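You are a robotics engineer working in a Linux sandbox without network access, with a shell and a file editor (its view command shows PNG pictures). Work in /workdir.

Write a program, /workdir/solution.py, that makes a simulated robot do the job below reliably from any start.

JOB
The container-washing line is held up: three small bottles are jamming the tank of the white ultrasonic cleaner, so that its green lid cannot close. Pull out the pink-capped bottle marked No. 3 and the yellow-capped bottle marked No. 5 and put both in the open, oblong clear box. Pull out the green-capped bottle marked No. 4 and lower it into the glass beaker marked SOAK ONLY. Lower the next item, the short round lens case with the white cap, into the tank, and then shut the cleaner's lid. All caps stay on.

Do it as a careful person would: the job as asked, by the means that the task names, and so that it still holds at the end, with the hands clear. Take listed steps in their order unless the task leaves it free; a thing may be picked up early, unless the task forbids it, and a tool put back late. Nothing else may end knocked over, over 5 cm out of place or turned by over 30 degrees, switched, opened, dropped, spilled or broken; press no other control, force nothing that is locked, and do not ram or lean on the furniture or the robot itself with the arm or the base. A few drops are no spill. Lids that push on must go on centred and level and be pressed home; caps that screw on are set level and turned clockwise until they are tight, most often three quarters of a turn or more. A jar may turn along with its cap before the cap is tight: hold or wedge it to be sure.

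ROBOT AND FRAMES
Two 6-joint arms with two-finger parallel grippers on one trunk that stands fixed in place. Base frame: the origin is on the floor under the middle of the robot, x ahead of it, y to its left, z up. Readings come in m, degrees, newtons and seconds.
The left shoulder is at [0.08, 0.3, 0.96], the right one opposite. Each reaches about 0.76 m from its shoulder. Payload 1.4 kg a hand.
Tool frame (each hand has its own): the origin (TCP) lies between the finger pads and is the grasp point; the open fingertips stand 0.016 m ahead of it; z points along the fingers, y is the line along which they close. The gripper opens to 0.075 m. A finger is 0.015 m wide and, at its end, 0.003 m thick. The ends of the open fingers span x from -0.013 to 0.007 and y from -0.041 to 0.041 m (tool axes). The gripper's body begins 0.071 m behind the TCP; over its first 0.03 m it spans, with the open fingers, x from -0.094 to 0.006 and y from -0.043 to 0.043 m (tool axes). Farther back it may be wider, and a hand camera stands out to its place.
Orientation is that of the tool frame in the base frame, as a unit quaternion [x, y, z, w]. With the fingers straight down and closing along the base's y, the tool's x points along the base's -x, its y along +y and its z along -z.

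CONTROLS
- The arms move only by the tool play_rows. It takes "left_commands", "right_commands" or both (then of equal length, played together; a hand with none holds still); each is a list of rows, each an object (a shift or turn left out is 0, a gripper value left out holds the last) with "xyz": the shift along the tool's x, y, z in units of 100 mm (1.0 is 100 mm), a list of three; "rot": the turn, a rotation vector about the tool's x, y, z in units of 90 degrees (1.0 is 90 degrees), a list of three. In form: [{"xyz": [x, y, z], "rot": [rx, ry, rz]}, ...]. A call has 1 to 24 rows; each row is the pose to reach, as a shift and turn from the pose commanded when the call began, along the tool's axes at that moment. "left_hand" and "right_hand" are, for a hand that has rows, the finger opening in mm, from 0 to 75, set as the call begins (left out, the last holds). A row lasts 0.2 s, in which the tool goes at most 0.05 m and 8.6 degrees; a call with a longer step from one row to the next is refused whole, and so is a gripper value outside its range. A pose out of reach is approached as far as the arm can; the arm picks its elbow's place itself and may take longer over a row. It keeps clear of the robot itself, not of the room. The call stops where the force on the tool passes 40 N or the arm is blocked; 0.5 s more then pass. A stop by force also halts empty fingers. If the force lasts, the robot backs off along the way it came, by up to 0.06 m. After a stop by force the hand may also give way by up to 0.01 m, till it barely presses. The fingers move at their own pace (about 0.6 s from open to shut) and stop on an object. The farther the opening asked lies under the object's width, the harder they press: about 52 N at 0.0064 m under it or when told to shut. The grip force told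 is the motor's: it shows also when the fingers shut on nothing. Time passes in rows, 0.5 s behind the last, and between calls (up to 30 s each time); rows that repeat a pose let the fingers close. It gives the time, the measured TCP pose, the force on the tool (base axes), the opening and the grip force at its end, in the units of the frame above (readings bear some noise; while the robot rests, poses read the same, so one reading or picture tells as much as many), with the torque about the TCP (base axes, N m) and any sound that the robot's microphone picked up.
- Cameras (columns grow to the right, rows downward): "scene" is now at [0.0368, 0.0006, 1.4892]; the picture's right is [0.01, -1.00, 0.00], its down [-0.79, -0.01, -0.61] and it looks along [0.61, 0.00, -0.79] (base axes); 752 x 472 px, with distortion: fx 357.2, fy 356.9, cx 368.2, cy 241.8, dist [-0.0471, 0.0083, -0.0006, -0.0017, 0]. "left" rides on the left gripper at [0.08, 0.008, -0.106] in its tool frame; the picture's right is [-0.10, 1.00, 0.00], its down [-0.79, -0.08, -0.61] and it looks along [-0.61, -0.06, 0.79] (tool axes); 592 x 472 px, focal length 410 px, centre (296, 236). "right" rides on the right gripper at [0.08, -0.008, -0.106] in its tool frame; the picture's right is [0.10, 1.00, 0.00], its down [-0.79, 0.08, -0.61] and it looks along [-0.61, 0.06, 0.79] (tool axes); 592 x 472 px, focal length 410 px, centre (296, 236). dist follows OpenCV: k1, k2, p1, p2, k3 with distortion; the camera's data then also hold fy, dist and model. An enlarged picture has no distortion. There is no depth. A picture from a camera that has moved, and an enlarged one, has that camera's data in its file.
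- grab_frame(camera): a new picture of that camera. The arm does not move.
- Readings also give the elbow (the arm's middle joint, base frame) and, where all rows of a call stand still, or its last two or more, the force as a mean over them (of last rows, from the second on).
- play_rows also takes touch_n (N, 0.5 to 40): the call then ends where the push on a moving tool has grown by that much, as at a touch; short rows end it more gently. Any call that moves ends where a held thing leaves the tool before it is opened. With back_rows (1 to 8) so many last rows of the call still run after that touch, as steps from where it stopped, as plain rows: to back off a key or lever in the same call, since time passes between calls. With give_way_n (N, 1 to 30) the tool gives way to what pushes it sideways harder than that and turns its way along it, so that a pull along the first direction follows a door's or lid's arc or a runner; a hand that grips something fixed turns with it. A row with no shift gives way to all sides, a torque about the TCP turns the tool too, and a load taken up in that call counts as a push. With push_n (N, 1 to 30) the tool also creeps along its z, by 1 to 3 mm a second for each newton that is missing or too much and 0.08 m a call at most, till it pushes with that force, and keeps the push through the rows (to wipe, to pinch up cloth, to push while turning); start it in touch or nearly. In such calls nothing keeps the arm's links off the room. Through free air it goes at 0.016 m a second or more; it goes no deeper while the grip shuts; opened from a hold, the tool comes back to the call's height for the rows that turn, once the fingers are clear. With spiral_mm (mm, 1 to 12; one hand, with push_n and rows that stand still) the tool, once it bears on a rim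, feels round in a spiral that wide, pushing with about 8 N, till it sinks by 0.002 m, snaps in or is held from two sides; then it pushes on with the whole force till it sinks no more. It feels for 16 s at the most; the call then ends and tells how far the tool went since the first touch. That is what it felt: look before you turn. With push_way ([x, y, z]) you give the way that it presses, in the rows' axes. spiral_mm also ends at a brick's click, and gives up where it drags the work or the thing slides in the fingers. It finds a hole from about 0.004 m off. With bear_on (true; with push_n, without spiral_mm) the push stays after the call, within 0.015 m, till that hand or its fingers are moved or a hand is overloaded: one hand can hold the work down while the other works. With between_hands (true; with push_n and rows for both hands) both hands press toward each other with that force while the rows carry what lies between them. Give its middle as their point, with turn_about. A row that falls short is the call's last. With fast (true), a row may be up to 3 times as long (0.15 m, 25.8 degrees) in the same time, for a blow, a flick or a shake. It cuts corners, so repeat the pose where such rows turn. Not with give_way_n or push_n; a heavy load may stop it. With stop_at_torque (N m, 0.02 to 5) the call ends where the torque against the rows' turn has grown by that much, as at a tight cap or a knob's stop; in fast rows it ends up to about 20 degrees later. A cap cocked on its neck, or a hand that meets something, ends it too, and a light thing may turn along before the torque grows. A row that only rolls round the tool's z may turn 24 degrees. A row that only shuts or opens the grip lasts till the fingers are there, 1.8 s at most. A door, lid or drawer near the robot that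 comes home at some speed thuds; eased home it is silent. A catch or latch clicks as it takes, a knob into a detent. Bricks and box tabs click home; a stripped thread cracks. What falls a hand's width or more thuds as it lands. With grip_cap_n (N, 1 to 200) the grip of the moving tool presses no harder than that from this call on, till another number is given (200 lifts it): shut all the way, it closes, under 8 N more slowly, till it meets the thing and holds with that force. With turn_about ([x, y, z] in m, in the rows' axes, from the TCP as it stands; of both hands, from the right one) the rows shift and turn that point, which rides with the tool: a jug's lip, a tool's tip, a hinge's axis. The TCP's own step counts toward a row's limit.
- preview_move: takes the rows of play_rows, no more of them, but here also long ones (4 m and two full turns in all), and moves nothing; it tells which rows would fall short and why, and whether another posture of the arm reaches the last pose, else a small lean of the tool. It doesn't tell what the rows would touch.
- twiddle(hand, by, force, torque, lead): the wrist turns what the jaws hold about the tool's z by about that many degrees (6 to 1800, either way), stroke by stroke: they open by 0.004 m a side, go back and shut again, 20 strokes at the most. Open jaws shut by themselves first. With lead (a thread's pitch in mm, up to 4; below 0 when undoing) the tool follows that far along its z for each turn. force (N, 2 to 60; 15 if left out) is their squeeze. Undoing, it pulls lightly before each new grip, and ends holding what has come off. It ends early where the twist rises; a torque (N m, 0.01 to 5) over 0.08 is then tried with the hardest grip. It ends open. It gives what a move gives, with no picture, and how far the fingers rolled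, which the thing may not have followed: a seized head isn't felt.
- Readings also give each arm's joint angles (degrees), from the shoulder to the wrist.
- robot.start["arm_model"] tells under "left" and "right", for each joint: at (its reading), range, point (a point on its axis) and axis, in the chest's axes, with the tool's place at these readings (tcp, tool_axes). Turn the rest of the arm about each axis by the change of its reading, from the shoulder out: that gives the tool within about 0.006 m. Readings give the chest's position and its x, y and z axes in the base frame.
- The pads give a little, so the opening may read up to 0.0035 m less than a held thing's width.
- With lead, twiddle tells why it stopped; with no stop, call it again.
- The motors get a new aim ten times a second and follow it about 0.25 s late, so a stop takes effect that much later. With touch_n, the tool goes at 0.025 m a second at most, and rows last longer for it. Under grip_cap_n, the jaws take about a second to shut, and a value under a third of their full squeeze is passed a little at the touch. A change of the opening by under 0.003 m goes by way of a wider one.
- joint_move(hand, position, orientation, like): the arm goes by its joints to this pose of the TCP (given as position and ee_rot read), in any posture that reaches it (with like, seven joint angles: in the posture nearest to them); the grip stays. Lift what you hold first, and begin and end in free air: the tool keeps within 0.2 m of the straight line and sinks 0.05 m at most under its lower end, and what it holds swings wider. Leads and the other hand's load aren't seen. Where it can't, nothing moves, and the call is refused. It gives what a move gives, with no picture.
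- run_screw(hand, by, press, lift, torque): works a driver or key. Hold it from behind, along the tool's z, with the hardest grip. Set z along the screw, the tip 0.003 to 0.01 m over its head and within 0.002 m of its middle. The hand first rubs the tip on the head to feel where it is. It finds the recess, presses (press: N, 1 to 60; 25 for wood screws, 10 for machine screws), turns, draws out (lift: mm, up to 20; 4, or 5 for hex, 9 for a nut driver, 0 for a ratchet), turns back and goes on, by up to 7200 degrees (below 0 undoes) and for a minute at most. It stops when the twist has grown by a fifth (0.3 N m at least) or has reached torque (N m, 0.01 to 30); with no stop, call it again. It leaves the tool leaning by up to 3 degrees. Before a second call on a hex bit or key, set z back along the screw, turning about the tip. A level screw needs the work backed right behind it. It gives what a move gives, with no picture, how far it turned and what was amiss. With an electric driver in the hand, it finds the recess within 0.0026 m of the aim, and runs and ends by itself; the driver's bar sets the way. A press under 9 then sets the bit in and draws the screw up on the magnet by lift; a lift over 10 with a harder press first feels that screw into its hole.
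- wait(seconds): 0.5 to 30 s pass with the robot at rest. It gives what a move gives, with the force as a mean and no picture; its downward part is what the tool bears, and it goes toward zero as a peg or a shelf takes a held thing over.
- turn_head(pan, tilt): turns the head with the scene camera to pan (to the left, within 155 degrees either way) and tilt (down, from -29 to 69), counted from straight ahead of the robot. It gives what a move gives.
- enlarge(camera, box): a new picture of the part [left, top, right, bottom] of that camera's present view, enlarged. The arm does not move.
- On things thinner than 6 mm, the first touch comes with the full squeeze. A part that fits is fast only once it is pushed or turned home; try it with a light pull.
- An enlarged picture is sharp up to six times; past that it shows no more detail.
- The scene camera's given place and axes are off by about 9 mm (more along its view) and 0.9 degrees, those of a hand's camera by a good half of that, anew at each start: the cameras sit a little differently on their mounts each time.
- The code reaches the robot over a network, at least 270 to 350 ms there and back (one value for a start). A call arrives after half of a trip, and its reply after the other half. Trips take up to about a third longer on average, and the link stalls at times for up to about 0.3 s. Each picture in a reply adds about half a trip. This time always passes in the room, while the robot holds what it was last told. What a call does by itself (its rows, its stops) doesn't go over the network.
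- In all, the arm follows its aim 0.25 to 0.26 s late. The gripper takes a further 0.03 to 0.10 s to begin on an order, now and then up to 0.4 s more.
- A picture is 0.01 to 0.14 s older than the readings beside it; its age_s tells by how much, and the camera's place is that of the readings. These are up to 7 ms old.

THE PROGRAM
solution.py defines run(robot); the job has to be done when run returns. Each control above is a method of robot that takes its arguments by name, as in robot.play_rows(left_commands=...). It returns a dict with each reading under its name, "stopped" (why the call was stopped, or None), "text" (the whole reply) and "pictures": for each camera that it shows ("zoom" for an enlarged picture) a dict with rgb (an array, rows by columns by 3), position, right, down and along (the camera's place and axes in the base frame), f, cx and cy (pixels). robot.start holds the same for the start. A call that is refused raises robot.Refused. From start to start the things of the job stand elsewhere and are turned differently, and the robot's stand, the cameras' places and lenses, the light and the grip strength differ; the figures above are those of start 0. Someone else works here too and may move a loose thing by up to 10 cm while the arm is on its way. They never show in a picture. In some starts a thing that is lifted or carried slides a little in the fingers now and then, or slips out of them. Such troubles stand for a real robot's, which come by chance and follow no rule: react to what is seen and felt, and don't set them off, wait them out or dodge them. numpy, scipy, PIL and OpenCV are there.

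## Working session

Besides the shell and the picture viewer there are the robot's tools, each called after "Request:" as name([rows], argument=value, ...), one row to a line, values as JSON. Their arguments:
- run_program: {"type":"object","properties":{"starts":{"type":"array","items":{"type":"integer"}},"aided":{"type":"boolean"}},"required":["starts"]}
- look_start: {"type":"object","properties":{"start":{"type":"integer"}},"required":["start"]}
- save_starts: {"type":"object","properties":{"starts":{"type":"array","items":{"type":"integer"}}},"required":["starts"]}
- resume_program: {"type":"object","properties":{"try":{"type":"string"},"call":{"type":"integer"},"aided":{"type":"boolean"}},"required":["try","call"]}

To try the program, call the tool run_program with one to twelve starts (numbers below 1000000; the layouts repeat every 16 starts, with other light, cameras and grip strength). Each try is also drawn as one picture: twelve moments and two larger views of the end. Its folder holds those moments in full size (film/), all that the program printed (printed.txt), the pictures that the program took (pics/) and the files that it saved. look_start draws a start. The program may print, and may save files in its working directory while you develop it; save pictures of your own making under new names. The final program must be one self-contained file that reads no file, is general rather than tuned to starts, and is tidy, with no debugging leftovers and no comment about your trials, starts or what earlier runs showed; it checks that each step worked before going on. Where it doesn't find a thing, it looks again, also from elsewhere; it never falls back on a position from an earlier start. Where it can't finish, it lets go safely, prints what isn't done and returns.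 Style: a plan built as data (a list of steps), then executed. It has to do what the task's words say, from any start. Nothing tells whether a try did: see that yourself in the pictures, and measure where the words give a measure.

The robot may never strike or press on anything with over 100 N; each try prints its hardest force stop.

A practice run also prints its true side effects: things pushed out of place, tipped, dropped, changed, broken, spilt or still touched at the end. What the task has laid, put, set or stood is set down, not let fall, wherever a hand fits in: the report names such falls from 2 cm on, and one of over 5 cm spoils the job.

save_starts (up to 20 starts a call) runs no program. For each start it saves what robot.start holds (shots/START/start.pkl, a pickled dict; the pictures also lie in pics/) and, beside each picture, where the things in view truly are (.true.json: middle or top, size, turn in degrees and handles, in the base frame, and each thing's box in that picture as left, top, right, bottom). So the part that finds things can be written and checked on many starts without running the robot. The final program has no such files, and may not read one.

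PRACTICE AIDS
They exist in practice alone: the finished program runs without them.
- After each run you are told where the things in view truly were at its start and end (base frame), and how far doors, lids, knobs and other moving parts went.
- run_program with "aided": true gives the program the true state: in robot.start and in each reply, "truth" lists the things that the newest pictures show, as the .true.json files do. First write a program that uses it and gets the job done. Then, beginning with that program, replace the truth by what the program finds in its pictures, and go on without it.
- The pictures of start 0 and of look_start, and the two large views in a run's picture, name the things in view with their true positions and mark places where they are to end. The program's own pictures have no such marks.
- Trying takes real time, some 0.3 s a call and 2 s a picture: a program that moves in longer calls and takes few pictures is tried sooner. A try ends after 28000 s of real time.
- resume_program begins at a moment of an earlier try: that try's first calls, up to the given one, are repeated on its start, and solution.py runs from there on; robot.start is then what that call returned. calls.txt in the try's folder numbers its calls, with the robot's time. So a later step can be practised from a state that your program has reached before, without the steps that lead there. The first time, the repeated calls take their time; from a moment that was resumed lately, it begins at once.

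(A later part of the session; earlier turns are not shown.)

View /tmp/m.png

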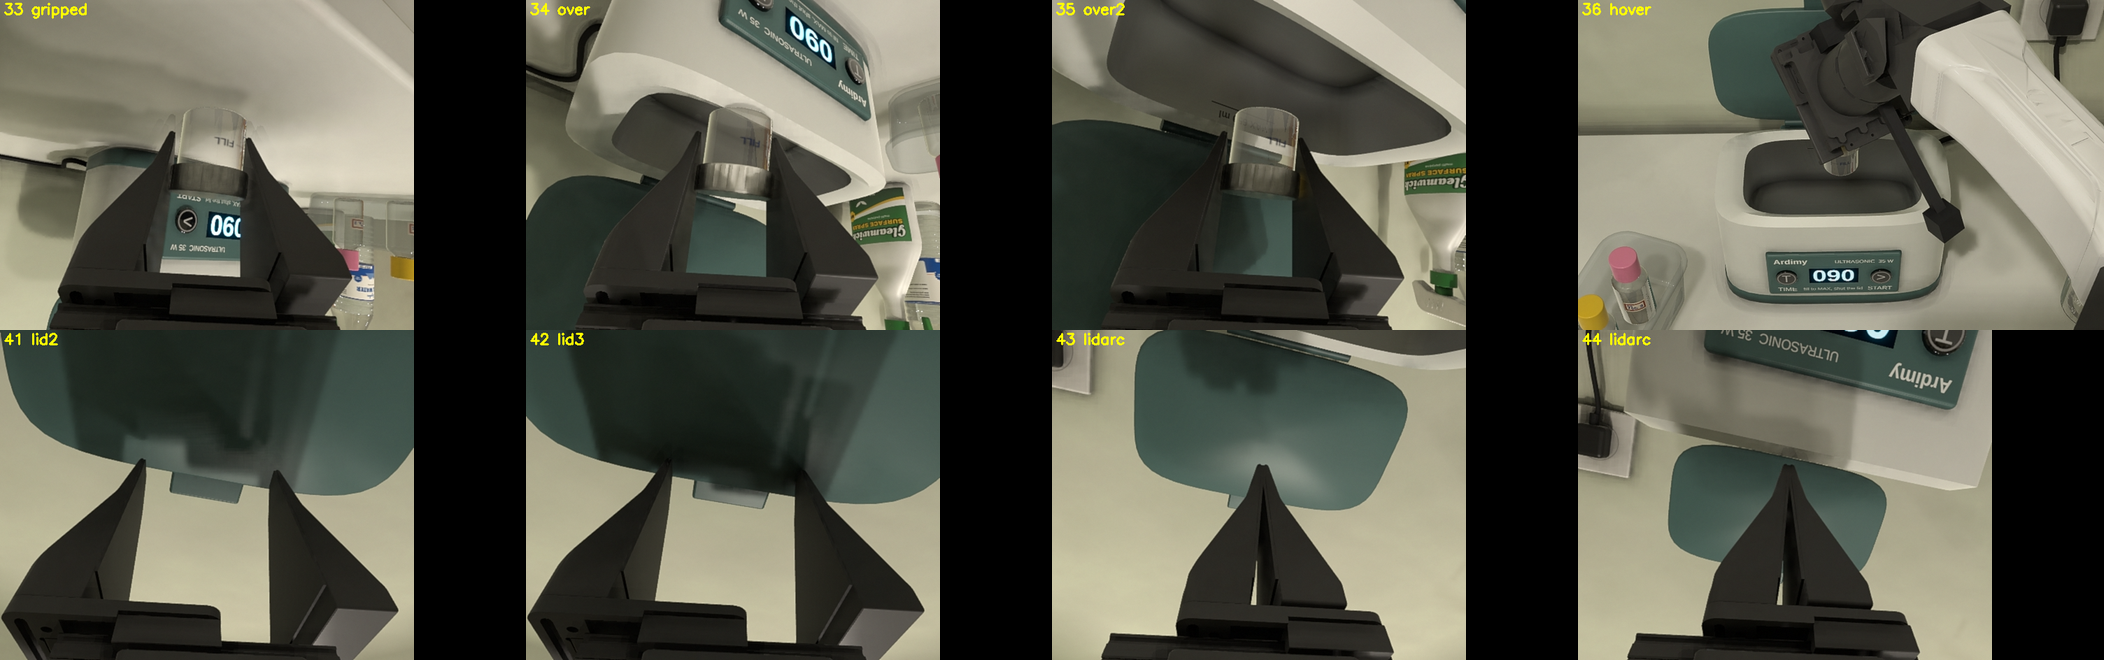

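```bash
cd /workdir; python3 - <<'E'
import sys; sys.path.insert(0,'dev')
from base import *
np.set_printoptions(linewidth=200,suppress=True,precision=1)
for s in (4,5,6,7):
  L=pickle.load(open(f'runs/006_start{s}/log.pkl','rb'))
  for i,e in enumerate(L):
    c=e['pic']
    if c['rgb'].shape[1]!=592: continue
    best=None
    for h,sg in (('left',1),('right',-1)):
        p=np.array(e['state'][h+'_position']);R=Rot.from_quat(e['state'][h+'_ee_rot']).as_matrix()
        d=c['position']-(p+R@[0.08,0.0075*sg,-0.1065])
        if best is None or np.linalg.norm(d)<np.linalg.norm(best[1]): best=(h,d,e['state'][h+'_joint angles'])
    if np.linalg.norm(best[1])>0.003: print(s,i,e['tag'],best[0],best[1]*1000,best[2])
E
sed -n '/126.6/,/130.5/p' runs/006_start4/printed.txt; sed -n 78,86p runs/006_start4/calls.txt
```

```text
4 34 over right [-0.6 -0.3 -5.2] [27.9, 50.1, 0.0, 36.1, 56.6, 89.7, -0.2]
right 126.6 [ 0.44  -0.09   0.986] err [-1.8, -0.1, 3.3] F [-0.6, -0.5, -1.7] w 0.0357 
right 128.6 [ 0.564 -0.033  0.98 ] err [2.1, 2.4, 7.2] F [-13.5, -7.3, -4.5] w 0.0357 
    over true-read [ -8. -10. -34.] tilt 15 [0.558, -0.041, 0.953]
right 130.5 [ 0.608 -0.01   0.968] err [0.8, -2.7, -7.1] F [2.8, 0.9, 2.6] w 0.0357 
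78 118.7 s grab_frame
79 121.2 s play_rows
80 122.5 s play_rows
81 124.1 s play_rows
82 124.4 s grab_frame
83 126.6 s play_rows
84 128.6 s play_rows
85 128.9 s grab_frame
86 130.5 s play_rows
```

```bash
cd /workdir; ls; ls dev runs shots; cat dev/base.py dev/kin.py dev/motion.py
```

```text
dev
pics
runs
shots
solution.py
start0
dev:
base.py
e1.py
e2.py
e3.py
e4.py
kin.py
mont.py
motion.py
show.py

runs:
002_start0
003_start0
004_start0
004_start2
005_start2
005_start21
006_start1
006_start3
006_start4
006_start5
006_start6
006_start7

shots:
0
1
10
11
12
13
14
15
2
3
4
5
6
7
8
9
import numpy as np, pickle, cv2
from scipy.spatial.transform import Rotation as Rot
def rotv(v): return Rot.from_rotvec(v).as_matrix()
def aim(yaw,pitch,roll=0):
    y,p=np.radians([yaw,pitch])
    z=np.array([np.sin(p)*np.cos(y),np.sin(p)*np.sin(y),-np.cos(p)])
    yy=np.array([-np.sin(y),np.cos(y),0])
    R=np.column_stack([np.cross(yy,z),yy,z])
    return R@rotv([0,0,np.radians(roll)])
SH={'left':np.array([0.06,0.3]),'right':np.array([0.06,-0.3])}
def radial(h,p): d=np.array(p[:2])-SH[h]; return np.degrees(np.arctan2(d[1],d[0]))
class B:
    def __init__(s,robot): s.r=robot; s.last=robot.start; s.log=[]
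    def pose(s,h): return np.array(s.last[h+'_position']),Rot.from_quat(s.last[h+'_ee_rot']).as_matrix()
    def rows(s,h,p,R,n):
        p0,R0=s.pose(h); d=R0.T@(np.array(p)-p0); w=Rot.from_matrix(R0.T@R).as_rotvec()
        return [{'xyz':list(d*10*i/n),'rot':list(w/(np.pi/2)*i/n)} for i in range(1,n+1)]
    def go(s,h,p,R=None,step=0.03,hold=0,grip=None,**kw):
        p0,R0=s.pose(h)
        if R is None: R=R0
        n=int(max(1,np.ceil(np.linalg.norm(np.array(p)-p0)/step),np.ceil(Rot.from_matrix(R0.T@R).magnitude()/np.radians(7))))
        rows=s.rows(h,p,R,n); rows+=[rows[-1]]*hold
        if grip is not None: kw[h+'_hand']=grip
        s.last=s.r.play_rows(**{h+'_commands':rows},**kw)
        p1,R1=s.pose(h)
        print(h,'t',s.last['time'],'aim',np.round(p,4),'err mm',np.round((p1-p)*1000,1),'rot',np.round(np.degrees(Rot.from_matrix(R1@R.T).as_rotvec()),1),'F',s.last[h+'_contact_force'],'w',s.last[h+'_width'],s.last[h+'_finger_force'],s.last['stopped'] or '', [l for l in s.last['text'].split('\n') if 'sound' in l or 'heard' in l])
        return s.last
    def grip(s,h,w,**kw):
        s.last=s.r.play_rows(**{h+'_commands':[{'xyz':[0,0,0]}]*3,h+'_hand':w},**kw)
        print(h,'grip',w,s.last[h+'_width'],s.last[h+'_finger_force'],s.last[h+'_contact_force'],s.last['stopped'])
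    def keep(s,tag,pic,r):
        s.log.append(dict(tag=tag,pic=pic,state={k:v for k,v in s.last.items() if k!='pictures'},truth=r.get('truth')))
        return pic
    def grab(s,c,tag=''):
        r=s.r.grab_frame(camera=c); return s.keep(tag or c,r['pictures'][c],r)
    def zoom(s,c,box,tag=''):
        r=s.r.enlarge(camera=c,box=[int(b) for b in box]); return s.keep(tag or 'zoom',r['pictures']['zoom'],r)
    def zoom_at(s,cam,p,z,tag=''):
        u,v=project(cam,p); w,h=376/z,236/z
        u=np.clip(u,w,752-w);v=np.clip(v,h,472-h)
        return s.zoom('scene',[u-w,v-h,u+w,v+h],tag)
    def save(s): pickle.dump(s.log,open('log.pkl','wb'))
def project(c,p):
    d=np.asarray(p)-c['position']; z=d@c['along']; x=d@c['right']/z;y=d@c['down']/z
    if 'dist' in c:
        k1,k2,p1,p2,k3=c['dist'];r2=x*x+y*y;g=1+k1*r2+k2*r2*r2
        x,y=x*g+2*p1*x*y+p2*(r2+2*x*x),y*g+p1*(r2+2*y*y)+2*p2*x*y
    return np.stack([c['cx']+c['f']*x,c['cy']+c.get('fy',c['f'])*y],-1)
def T(r,name): return [t for t in r['truth'] if t['name']==name]
import numpy as np
from scipy.spatial.transform import Rotation as Rot
def rotv(v): return Rot.from_rotvec(v).as_matrix()
def aim(yaw,pitch,roll=0):
    y,p=np.radians([yaw,pitch])
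    z=np.array([np.sin(p)*np.cos(y),np.sin(p)*np.sin(y),-np.cos(p)])
    yy=np.array([-np.sin(y),np.cos(y),0])
    R=np.column_stack([np.cross(yy,z),yy,z])
    return R@rotv([0,0,np.radians(roll)])
class Kin:
    def __init__(s,m,chest=(0,0,0.96)):
        k=[i for i in range(7) if m['range'][i][1]>m['range'][i][0]]
        s.k=k
        s.at=np.radians(np.array(m['at'])[k]); s.rng=np.radians(np.array(m['range'])[k])
        s.pt=np.array(m['point'])[k]+chest; s.ax=np.array(m['axis'])[k]; s.ax/=np.linalg.norm(s.ax,axis=1)[:,None]
        s.tcp=np.array(m['tcp'])+chest; s.R=Rot.from_matrix(np.array(m['tool_axes']).T).as_matrix()
    def fk(s,q):
        R=np.eye(3);t=np.zeros(3);P=[];A=[]
        Rs=Rot.from_rotvec(s.ax*(q-s.at)[:,None]).as_matrix()
        for i in range(6):
            P.append(R@s.pt[i]+t);A.append(R@s.ax[i])
            t=R@(s.pt[i]-Rs[i]@s.pt[i])+t; R=R@Rs[i]
        return R@s.tcp+t,R@s.R,np.array(P),np.array(A)
    def ik(s,p,R,q=None):
        q=s.at.copy() if q is None else q.copy()
        for it in range(60):
            p0,R0,P,A=s.fk(q)
            e=np.r_[p-p0,0.3*Rot.from_matrix(R@R0.T).as_rotvec()]
            if np.linalg.norm(e)<2e-4: return q
            J=np.vstack([np.cross(A,p0-P).T,0.3*A.T])
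            dq=J.T@np.linalg.solve(J@J.T+1e-4*np.eye(6),e)
            q=np.clip(q+dq*min(1,0.4/np.abs(dq).max()),s.rng[:,0],s.rng[:,1])
        return None
if __name__=='__main__':
    import pickle
    d=pickle.load(open('shots/0/start.pkl','rb'))
    K=Kin(d['arm_model']['left'])
    for z in (0.88,0.935,1.0,1.06):
        for th in (20,30,40,45,50,55,60,65,70,80,90):
            out=[]
            for lim in (45,35,25,16):
                best=None;q=None
                for r in np.arange(0.45,0.8,0.003):
                    q=K.ik(np.array([0.06+r,0.3,z]),aim(0,th),q)
                    if q is None or np.degrees(q[2])<lim: break
                    best=r
                out.append(round(best,3) if best else None)
            print(z,th,*out)
SLACK = np.radians([0.2, 0.87, 0.7, 0.55, 0.12, 0.0])
SAG = np.radians([0.0, 0.0, 0.35, -0.2, 0.0, 0.0])
LEVER = np.array([0.55, 0.55, 0.42, 0.24, 0.2, 0.05])
class Arm:
    def __init__(s, b, side):
        s.b=b; s.side=side; s.kin=Kin(b.r.start['arm_model'][side]); s.cmd=b.pose(side)
        s.qc=s.kin.ik(*s.cmd); s.sag=SAG.copy()
    def q(s):
        q=np.radians(np.array(s.b.last[s.side+'_joint angles'])[s.kin.k])
        return s.kin.ik(*s.b.pose(s.side),q)
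    def play(s,path,step,grip=None,**kw):
        p0,R0=s.b.pose(s.side); q=s.q(); qs=[q]
        for p,R in path:
            w=Rot.from_matrix(R0.T@R).as_rotvec()
            n=int(max(1,np.ceil(np.linalg.norm(p-p0)/step),np.ceil(np.linalg.norm(w)/np.radians(5.5))))
            for t in np.arange(1,n+1)/n:
                q1=s.kin.ik(p0+(p-p0)*t,R0@rotv(w*t),q)
                if q1 is None: print('UNREACHABLE',p0+(p-p0)*t); continue
                q=q1; qs.append(q)
            p0,R0=p,R
        qs.append(qs[-1])
        at=qs[0].copy(); qc=s.qc.copy(); way=np.zeros(6); cmds=[]
        for q in qs[1:]:
            go=np.abs(q-at)*LEVER>0.0006; go[5]=True
            way[go]=np.sign(q-at)[go]; at[go]=q[go]
            qc=np.where(go,q+way*SLACK-s.sag,qc); cmds.append(qc)
        if grip is not None: kw[s.side+'_hand']=grip
        for i in range(0,len(cmds),24):
            p0,R0=s.cmd; rows=[]
            for qc in cmds[i:i+24]:
                p,R=s.kin.fk(qc)[:2]
                rows.append({'xyz':list(R0.T@(p-p0)*10),'rot':list(Rot.from_matrix(R0.T@R).as_rotvec()/(np.pi/2))})
            s.b.last=s.b.r.play_rows(**{s.side+'_commands':rows},**kw); s.cmd=(p,R); s.qc=qc
            if s.b.last['stopped']:
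                print('STOP',s.b.last['text']); s.cmd=s.b.pose(s.side); s.qc=s.q(); return False
        err=s.q()-s.qc
        moved=(np.abs(qs[-1]-qs[max(0,len(qs)-6)])>np.radians(0.5))
        s.b.mlog.append((s.side,np.degrees(qs[-1]),np.degrees(qs[-1]-qs[max(0,len(qs)-4)]),way.copy(),np.degrees(err)))
        s.sag[moved]+=0.25*(err+way*SLACK-s.sag)[moved]
        return True
    def go(s,p,R=None,step=0.03,tol=None,via=(),grip=None,**kw):
        p=np.array(p,float)
        if R is None: R=s.b.pose(s.side)[1]
        ok=s.play(list(via)+[(p,R)],step,grip,**kw); e=[np.round((s.b.pose(s.side)[0]-p)*1000,1).tolist()]
        for k in range(3):
            if not ok or tol is None or np.linalg.norm(s.b.pose(s.side)[0]-p)<tol: break
            ok=s.play([(p,R)],step); e.append(np.round((s.b.pose(s.side)[0]-p)*1000,1).tolist())
        L=s.b.last;h=s.side
        print(h,L['time'],np.round(p,3),'err',*e,'F',L[h+'_contact_force'],'w',L[h+'_width'],[l for l in L['text'].split('\n') if 'sound' in l or 'heard' in l or 'micro' in l] or '')
        return ok
```

```bash
cd /workdir; cat dev/e4.py dev/show.py dev/mont.py; cat shots/0/pics/*scene*.true.json | head -150
```

```text
def pitch_for(r,z,m=0.0):
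    for th in range(25,91):
        t=np.radians(th)
        hz=z-0.96+0.24*np.cos(t)+0.044*np.sin(t); hx=r-0.02-0.24*np.sin(t)+0.044*np.cos(t)
        if np.hypot(hx,hz)<0.507-m: return th
    return 90
def rad(h,p): return np.linalg.norm(np.array(p[:2])-SH[h])
def near(r,name,p):
    t=T(r,name)
    return min(t,key=lambda t:np.linalg.norm(np.array(t['centre'])-p)) if t else None
def run(robot):
    b=B(robot); b.mlog=[]
    try: job(robot,b)
    finally:
        b.save(); pickle.dump((b.mlog,robot.start['arm_model']),open('mlog.pkl','wb'))
def job(robot,b):
    s=robot.start; A={h:Arm(b,h) for h in SH}
    for h in SH: b.keep('start',s['pictures'][h],s)
    park={'left':(np.array([0.27,0.42,1.0]),aim(25,25)),'right':(np.array([0.27,-0.42,1.0]),aim(-25,25))}
    for h in SH:
        p,R=b.pose(h); A[h].go(*park[h],via=[(p+[0,0,0.08],R)])
    b.last=robot.turn_head(pan=0,tilt=52); cam=b.grab('scene'); tr={'truth':b.log[-1]['truth']}
    c=np.array(T(tr,'ultrasonic cleaner')[0]['centre'])-[0.002,0,0]
    box=T(tr,'travel box')[0]; bk=T(tr,'soaking beaker')[0]; lc=T(tr,'lens case cap')[0]
    b.zoom_at(cam,c+[0.02,0,0.07],3,'cleaner');b.zoom_at(cam,box['centre'],3,'box');b.zoom_at(cam,bk['centre'],3,'beaker');b.zoom_at(cam,lc['centre'],3,'case')
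    known={'travel box':box,'soaking beaker':bk,'lens case cap':lc}
    def watch(t):
        for n in known:
            for x in T(t,n):
                d=np.array(x['centre'])-known[n]['centre']
                if np.linalg.norm(d[:2])>0.004 and x['centre'][2]<0.85: print('MOVED',n,np.round(d,3),x.get('yaw'),known[n].get('yaw')); known[n]=x
    def truth(tag,h,name='travel bottle cap'):
        b.grab(h,tag); t={'truth':b.log[-1]['truth']}; p=b.pose(h)[0]; watch(t)
        q=near(t,name,p)
        if q: print('   ',tag,'true-read',np.round((np.array(q['centre'])-p)*1000),'tilt',q.get('tilt'),q['centre'])
        return q
    def pick(h,p,th,w,name):
        R=aim(radial(h,p),th); d=R[:,2]
        A[h].go(p-d*0.09+[0,0,0.0],R,grip=w,via=[(p-d*0.12+[0,0,0.04],R)]); truth('pre1',h,name)
        if name=='lens case cap': p=np.array(known[name]['centre'])+[0,0,0.003]
        A[h].go(p-d*0.045,R,step=0.012,tol=0.003); truth('pre2',h,name)
        A[h].go(p,R,step=0.008,tol=0.002); b.grip(h,0); truth('gripped',h,name)
    def pull(h,p,th):
        u=np.r_[p[:2]-SH[h],0]/rad(h,p); top=p-u*0.008+[0,0,0.075]
        return A[h].go(top,aim(radial(h,p),max(th,pitch_for(rad(h,top),top[2],-0.004))),step=0.012)
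    def put(h,qf,th,w,name='travel bottle cap',hi=1.0):
        q=qf(); u=np.r_[q[:2]-SH[h],0]/rad(h,q)
        v=np.r_[q[:2],hi]; ok=A[h].go(v-u*0.05,aim(radial(h,q),max(th-15,pitch_for(rad(h,v-u*0.05),hi)))); truth('over',h,name)
        if not ok: return
        R=aim(radial(h,q),th)
        ok=A[h].go(q+[0,0,0.1] if name=='travel bottle cap' else q+[0,0,0.07],R); truth('over2',h,name)
        if not ok: return
        b.zoom_at(cam,q,3,'hover'); watch({'truth':b.log[-1]['truth']}); q=qf()
        A[h].go(q+[0,0,0.055],R,step=0.01,tol=0.003); truth('low',h,name)
        A[h].go(q,R,step=0.008); truth('down',h,name)
        b.grip(h,w)
        p=b.pose(h)[0]; A[h].go(p-R[:,2]*0.06+[0,0,0.09],R,via=[(p-R[:,2]*0.02+[0,0,0.03],R)],step=0.015)
    def spot(sp):
        box=known['travel box']
        a=np.radians(box['yaw']); ax=np.array([np.cos(a),np.sin(a),0]); bc=np.array(box['centre'])
        if ax[:2]@(bc[:2]-SH['left'])<0: ax=-ax
        q=bc+ax*sp; q[2]=0.804+0.077; return q
    for dy,sp in ((0.048,0.03),(0,-0.03)):
        p=np.array([c[0],c[1]+dy,0.940]); q=spot(sp)
        th=max(pitch_for(rad('left',p),0.95),pitch_for(rad('left',q),0.98))
        print('pitch',th); pick('left',p,th,44,'travel bottle cap'); pull('left',p,th); put('left',lambda:spot(sp),th,42)
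    A['left'].go(*park['left'])
    p=np.array([c[0],c[1]-0.048,0.940]); q=np.array(bk['centre'])
    th=max(pitch_for(rad('right',p),0.95),pitch_for(rad('right',q),0.98)); print('pitch',th)
    pick('right',p,th,44,'travel bottle cap'); pull('right',p,th); put('right',lambda:np.r_[known['soaking beaker']['centre'][:2],0.882],th,34)
    h='right' if c[1]<0.02 else 'left'
    if h=='left': A['right'].go(*park['right'])
    q=np.array([c[0]+0.008,c[1],0.862+0.036]); p=np.array(known['lens case cap']['centre'])+[0,0,0.003]
    th=pitch_for(rad(h,q),0.97); print('pitch',th)
    A[h].go(p+[-0.06,0,0.15],aim(radial(h,p),th))
    pick(h,p,th,62,'lens case cap'); A[h].go(p+[0,0,0.15]); put(h,lambda:q,th,50,'lens case cap',0.98)
    piv=np.array([c[0]+0.068,c[1],0.922])
    def tab(ang,r=0.141):
        a=np.radians(ang); return piv+np.array([-np.cos(a),0,np.sin(a)])*r+np.array([np.sin(a),0,np.cos(a)])*0.002
    R=aim(0,88); t=tab(88)
    A[h].go(t-[0.16,0,0.02],aim(0,70),grip=66); b.grab(h,'lid0')
    A[h].go(t-[0.09,0,0],R); b.grab(h,'lid1')
    A[h].go(t-[0.04,0,0],R,tol=0.002,step=0.01); b.grab(h,'lid2')
    A[h].go(t-[0.006,0,0],R,step=0.008,tol=0.002); b.grab(h,'lid3')
    b.grip(h,0,grip_cap_n=15); b.grip(h,0)
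    def at(ang):
        R=aim(0,88-(88-ang)*0.3); return tab(ang)-R[:,2]*0.006,R
    for a0,a1 in ((88,45),(45,12),(12,1)):
        angs=np.linspace(a0,a1,8)[1:]
        A[h].go(*at(a1),via=[at(a) for a in angs[:-1]],step=0.01); b.grab(h,'lidarc'); print(T({'truth':b.log[-1]['truth']},'ultrasonic cleaner lid'),b.last[h+'_width'])
    b.grip(h,66); print(b.last['text'].split('\n')[-3:])
    p,R=b.pose(h); A[h].go(*park[h],via=[(p+[-0.03,0,0.01],R),(p+[-0.07,0,0.08],R)]); b.grab('scene','end')
    b.zoom_at(cam,c+[0.02,0,0.07],3,'cleaner_end');b.zoom_at(cam,box['centre'],3,'box_end');b.zoom_at(cam,bk['centre'],3,'beaker_end')
import sys; sys.path.insert(0,'dev')
from base import *
from mont import mont
L=pickle.load(open(sys.argv[1]+'/log.pkl','rb'))
if len(sys.argv)==2: print([(i,e['tag']) for i,e in enumerate(L)]); sys.exit()
ims=[]
for i in eval(sys.argv[2]):
    im=L[i]['pic']['rgb'].copy(); cv2.putText(im,f"{i} {L[i]['tag']}",(5,20),0,0.7,(255,255,0),2); ims.append(im)
mont(ims,sys.argv[5] if len(sys.argv)>5 else '/tmp/m.png',int(sys.argv[3]),float(sys.argv[4]))
import sys
from PIL import Image, ImageDraw
def mont(files,out,cols=2,scale=1.0,label=True):
    ims=[Image.open(f).convert('RGB') if isinstance(f,str) else Image.fromarray(f) for f in files]
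    w=int(max(i.width for i in ims)*scale);h=int(max(i.height for i in ims)*scale)
    rows=(len(ims)+cols-1)//cols
    M=Image.new('RGB',(w*cols,h*rows))
    for k,i in enumerate(ims):
        if scale!=1: i=i.resize((int(i.width*scale),int(i.height*scale)),Image.LANCZOS)
        if label and isinstance(files[k],str): ImageDraw.Draw(i).text((3,3),'/'.join(files[k].split('/')[-3:]).replace('pics/','').replace('film/',''),fill=(255,255,0))
        M.paste(i,((k%cols)*w,(k//cols)*h))
    M.save(out)
if __name__=='__main__':
    mont(sys.argv[4:],sys.argv[1],int(sys.argv[2]),float(sys.argv[3]))
{"time_s": 0.0, "things": [{"name": "travel bottle", "centre": [0.6, 0.088, 0.902], "size": [0.034, 0.034, 0.08], "yaw": -90.0, "tilt": 0, "foot_top_z": [0.862, 0.941], "box": [323, 190, 339, 209]}, {"name": "travel box", "centre": [0.493, 0.336, 0.83], "size": [0.162, 0.09, 0.061], "yaw": 35.0, "tilt": 0, "foot_top_z": [0.8, 0.861], "box": [206, 242, 251, 289]}, {"name": "travel bottle", "centre": [0.6, 0.04, 0.902], "size": [0.034, 0.034, 0.08], "yaw": -90.0, "tilt": 0, "foot_top_z": [0.862, 0.941], "box": [344, 191, 359, 209]}, {"name": "travel bottle", "centre": [0.6, -0.008, 0.902], "size": [0.034, 0.034, 0.08], "yaw": -90.0, "tilt": 0, "foot_top_z": [0.862, 0.941], "box": [365, 190, 380, 208]}, {"name": "soaking beaker", "centre": [0.588, -0.207, 0.847], "size": [0.075, 0.071, 0.095], "yaw": 70.0, "tilt": 0, "foot_top_z": [0.8, 0.895], "box": [437, 191, 474, 238]}, {"name": "ultrasonic cleaner", "centre": [0.602, 0.04, 0.859], "size": [0.214, 0.138, 0.118], "yaw": -90.0, "tilt": 0, "foot_top_z": [0.8, 0.918], "box": [304, 172, 399, 245]}, {"name": "ultrasonic cleaner lid", "centre": [0.667, 0.04, 0.99], "handles": [[0.665, 0.04, 1.062]], "moves": "turns", "axis": [0.0, 1.0, 0.0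], "pivot": [0.668, 0.04, 0.922], "now": 88.0, "shut_open": [0.0, 105.0], "box": [300, 118, 400, 173]}, {"name": "dial", "centre": [0.47, -0.33, 0.848], "moves": "turns", "axis": [0.0, 0.0, -1.0], "pivot": [0.47, -0.33, 0.839], "now": 0.0, "shut_open": [0.0, 355.0], "box": [506, 243, 533, 269]}, {"name": "kitchen timer", "centre": [0.47, -0.33, 0.817], "size": [0.062, 0.062, 0.034], "yaw": -90.0, "tilt": 0, "foot_top_z": [0.8, 0.834], "box": [502, 264, 528, 277]}, {"name": "ultrasonic cleaner time key", "centre": [0.532, 0.084, 0.853], "handles": [[0.53, 0.084, 0.853]], "moves": "slides", "axis": [1.0, 0.0, 0.0], "now": -0.0, "shut_open": [0.0, 0.002], "box": [329, 231, 338, 237]}, {"name": "sponge", "centre": [0.47, 0.54, 0.816], "corners": [[0.506, 0.5, 0.803], [0.493, 0.589, 0.803], [0.434, 0.58, 0.817], [0.447, 0.491, 0.829]], "top_z": 0.832, "box": [125, 251, 162, 284]}, {"name": "lens case cap", "centre": [0.44, -0.04, 0.833], "size": [0.038, 0.038, 0.012], "yaw": -90.0, "tilt": 0, "foot_top_z": [0.827, 0.839], "box": [380, 264, 397, 281]}, {"name": "travel bottle cap", "centre": [0.6, 0.088, 0.935], "size": [0.026, 0.026, 0.022], "yaw": -90.0, "tilt": 0, "foot_top_z": [0.924, 0.947], "box": [323, 180, 336, 196]}, {"name": "kitchen roll", "centre": [0.7, -0.33, 0.915], "size": [0.112, 0.112, 0.23], "yaw": -90.0, "tilt": 0, "foot_top_z": [0.8, 1.03], "box": [469, 109, 542, 212]}, {"name": "spray bottle trigger", "centre": [0.663, 0.42, 1.025], "handles": [[0.656, 0.42, 1.02]], "moves": "turns", "axis": [0.0, -1.0, 0.0], "pivot": [0.667, 0.42, 1.048], "now": -0.0, "shut_open": [0.0, 20.0], "box": [168, 131, 182, 150]}, {"name": "ultrasonic cleaner start key", "centre": [0.532, -0.004, 0.853], "handles": [[0.53, -0.004, 0.853]], "moves": "slides", "axis": [1.0, 0.0, 0.0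], "now": -0.0, "shut_open": [0.0, 0.002], "box": [366, 230, 375, 237]}]}
```

View /workdir/start0/pics/000_scene.png

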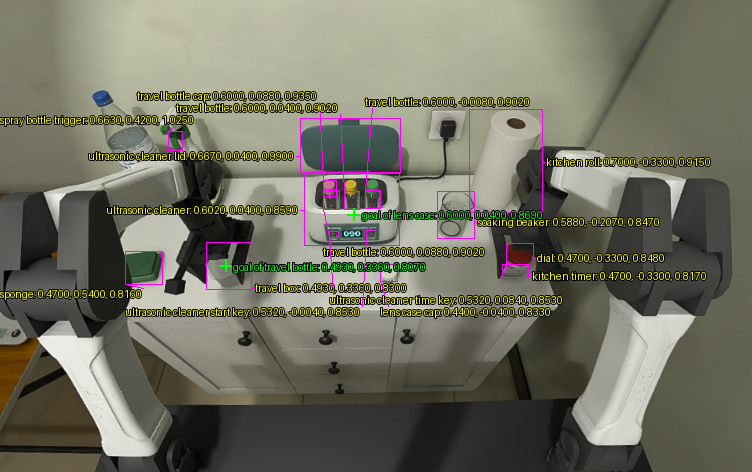

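```bash
cd /workdir; python3 dev/show.py runs/006_start6; python3 dev/show.py runs/006_start6 '[2,3,4,5,6,7,8,9]' 3 0.8 /tmp/m.png
```

```text
[(0, 'start'), (1, 'start'), (2, 'scene'), (3, 'cleaner'), (4, 'box'), (5, 'beaker'), (6, 'case'), (7, 'pre1'), (8, 'pre2'), (9, 'gripped'), (10, 'over'), (11, 'over2'), (12, 'hover'), (13, 'low'), (14, 'down'), (15, 'pre1'), (16, 'pre2'), (17, 'gripped'), (18, 'over'), (19, 'over2'), (20, 'hover'), (21, 'low'), (22, 'down'), (23, 'pre1'), (24, 'pre2'), (25, 'gripped'), (26, 'over'), (27, 'over2'), (28, 'hover'), (29, 'low'), (30, 'down'), (31, 'pre1'), (32, 'pre2'), (33, 'gripped'), (34, 'over'), (35, 'over2'), (36, 'hover'), (37, 'low'), (38, 'down'), (39, 'lid0'), (40, 'lid1'), (41, 'lid2'), (42, 'lid3'), (43, 'lidarc'), (44, 'lidarc'), (45, 'lidarc'), (46, 'end'), (47, 'cleaner_end'), (48, 'box_end'), (49, 'beaker_end')]
```

View /tmp/m.png

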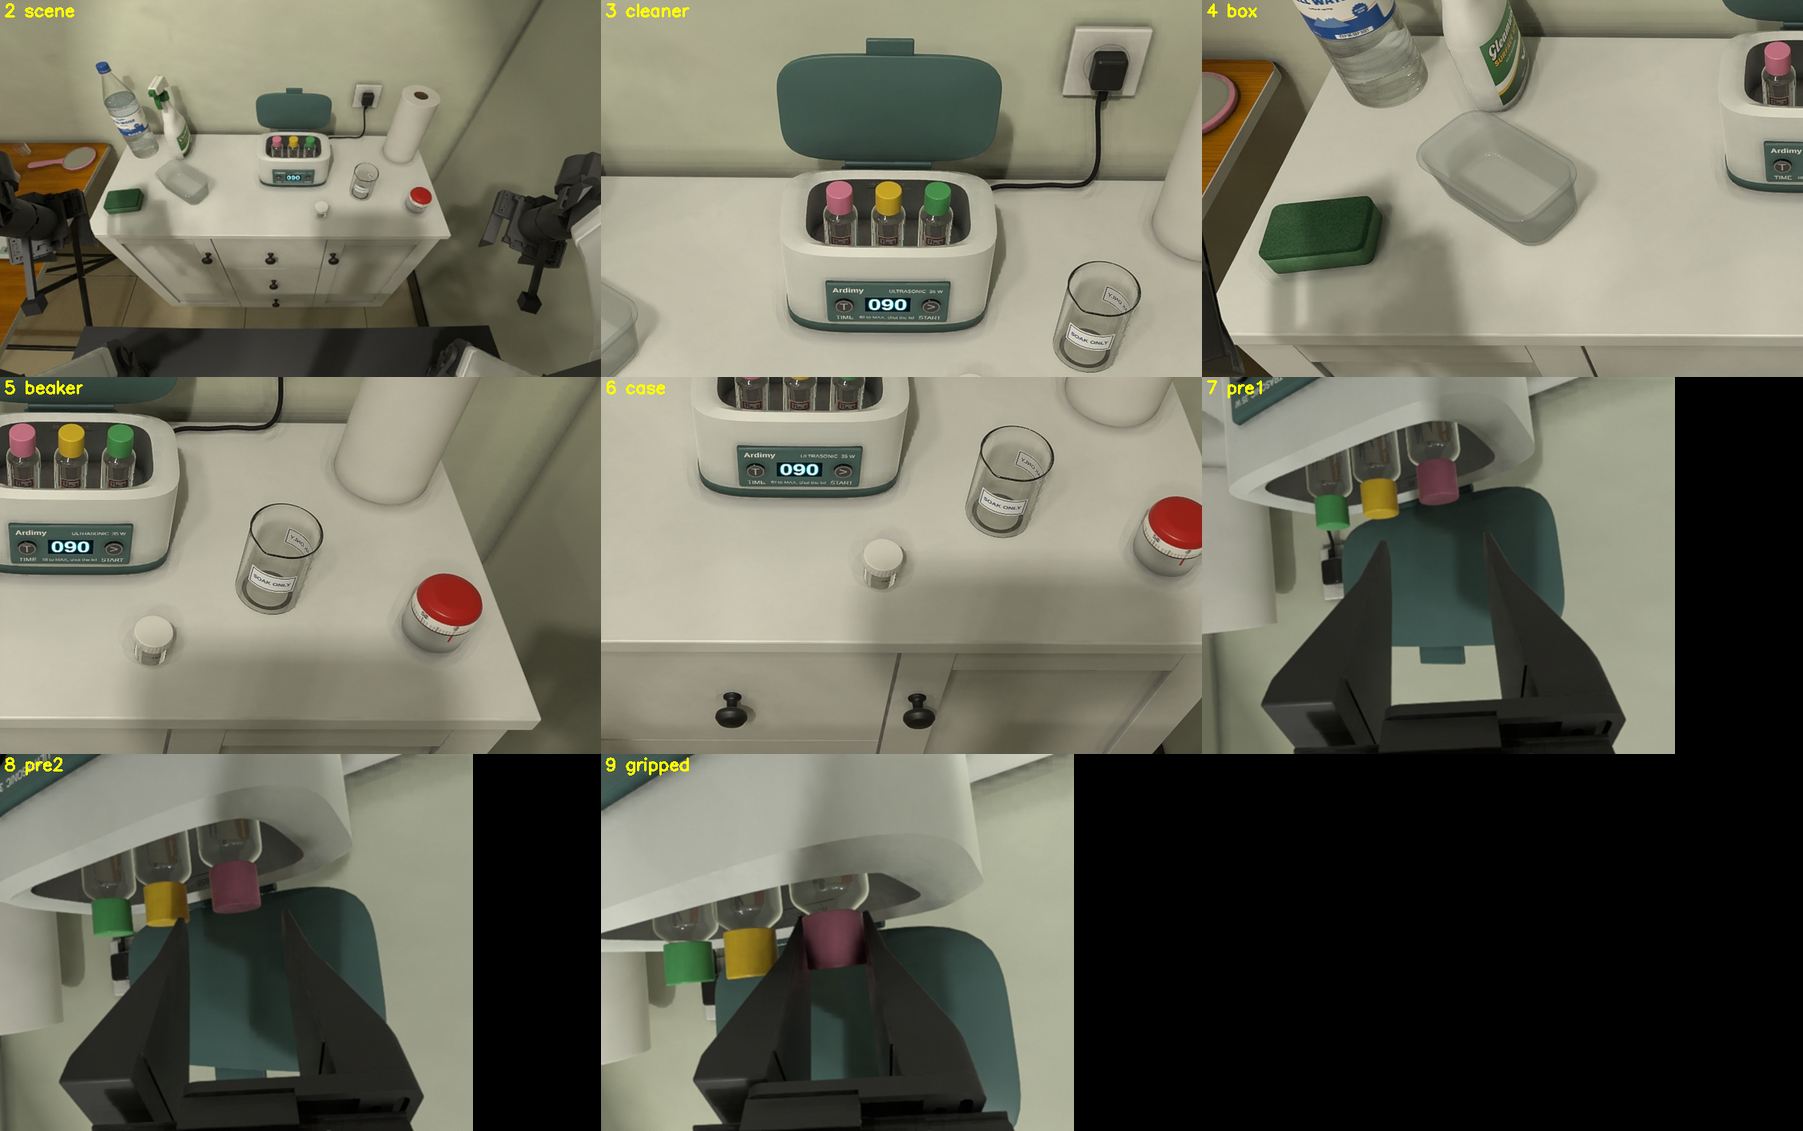

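```bash
cd /workdir; python3 dev/show.py runs/006_start6 '[10,11,12,13,14,19,26,27,28,29,30,31,32,33,35,36,37,38,39,40,41,42,43,47]' 6 0.5 /tmp/m.png
```

```text
(no output)
```

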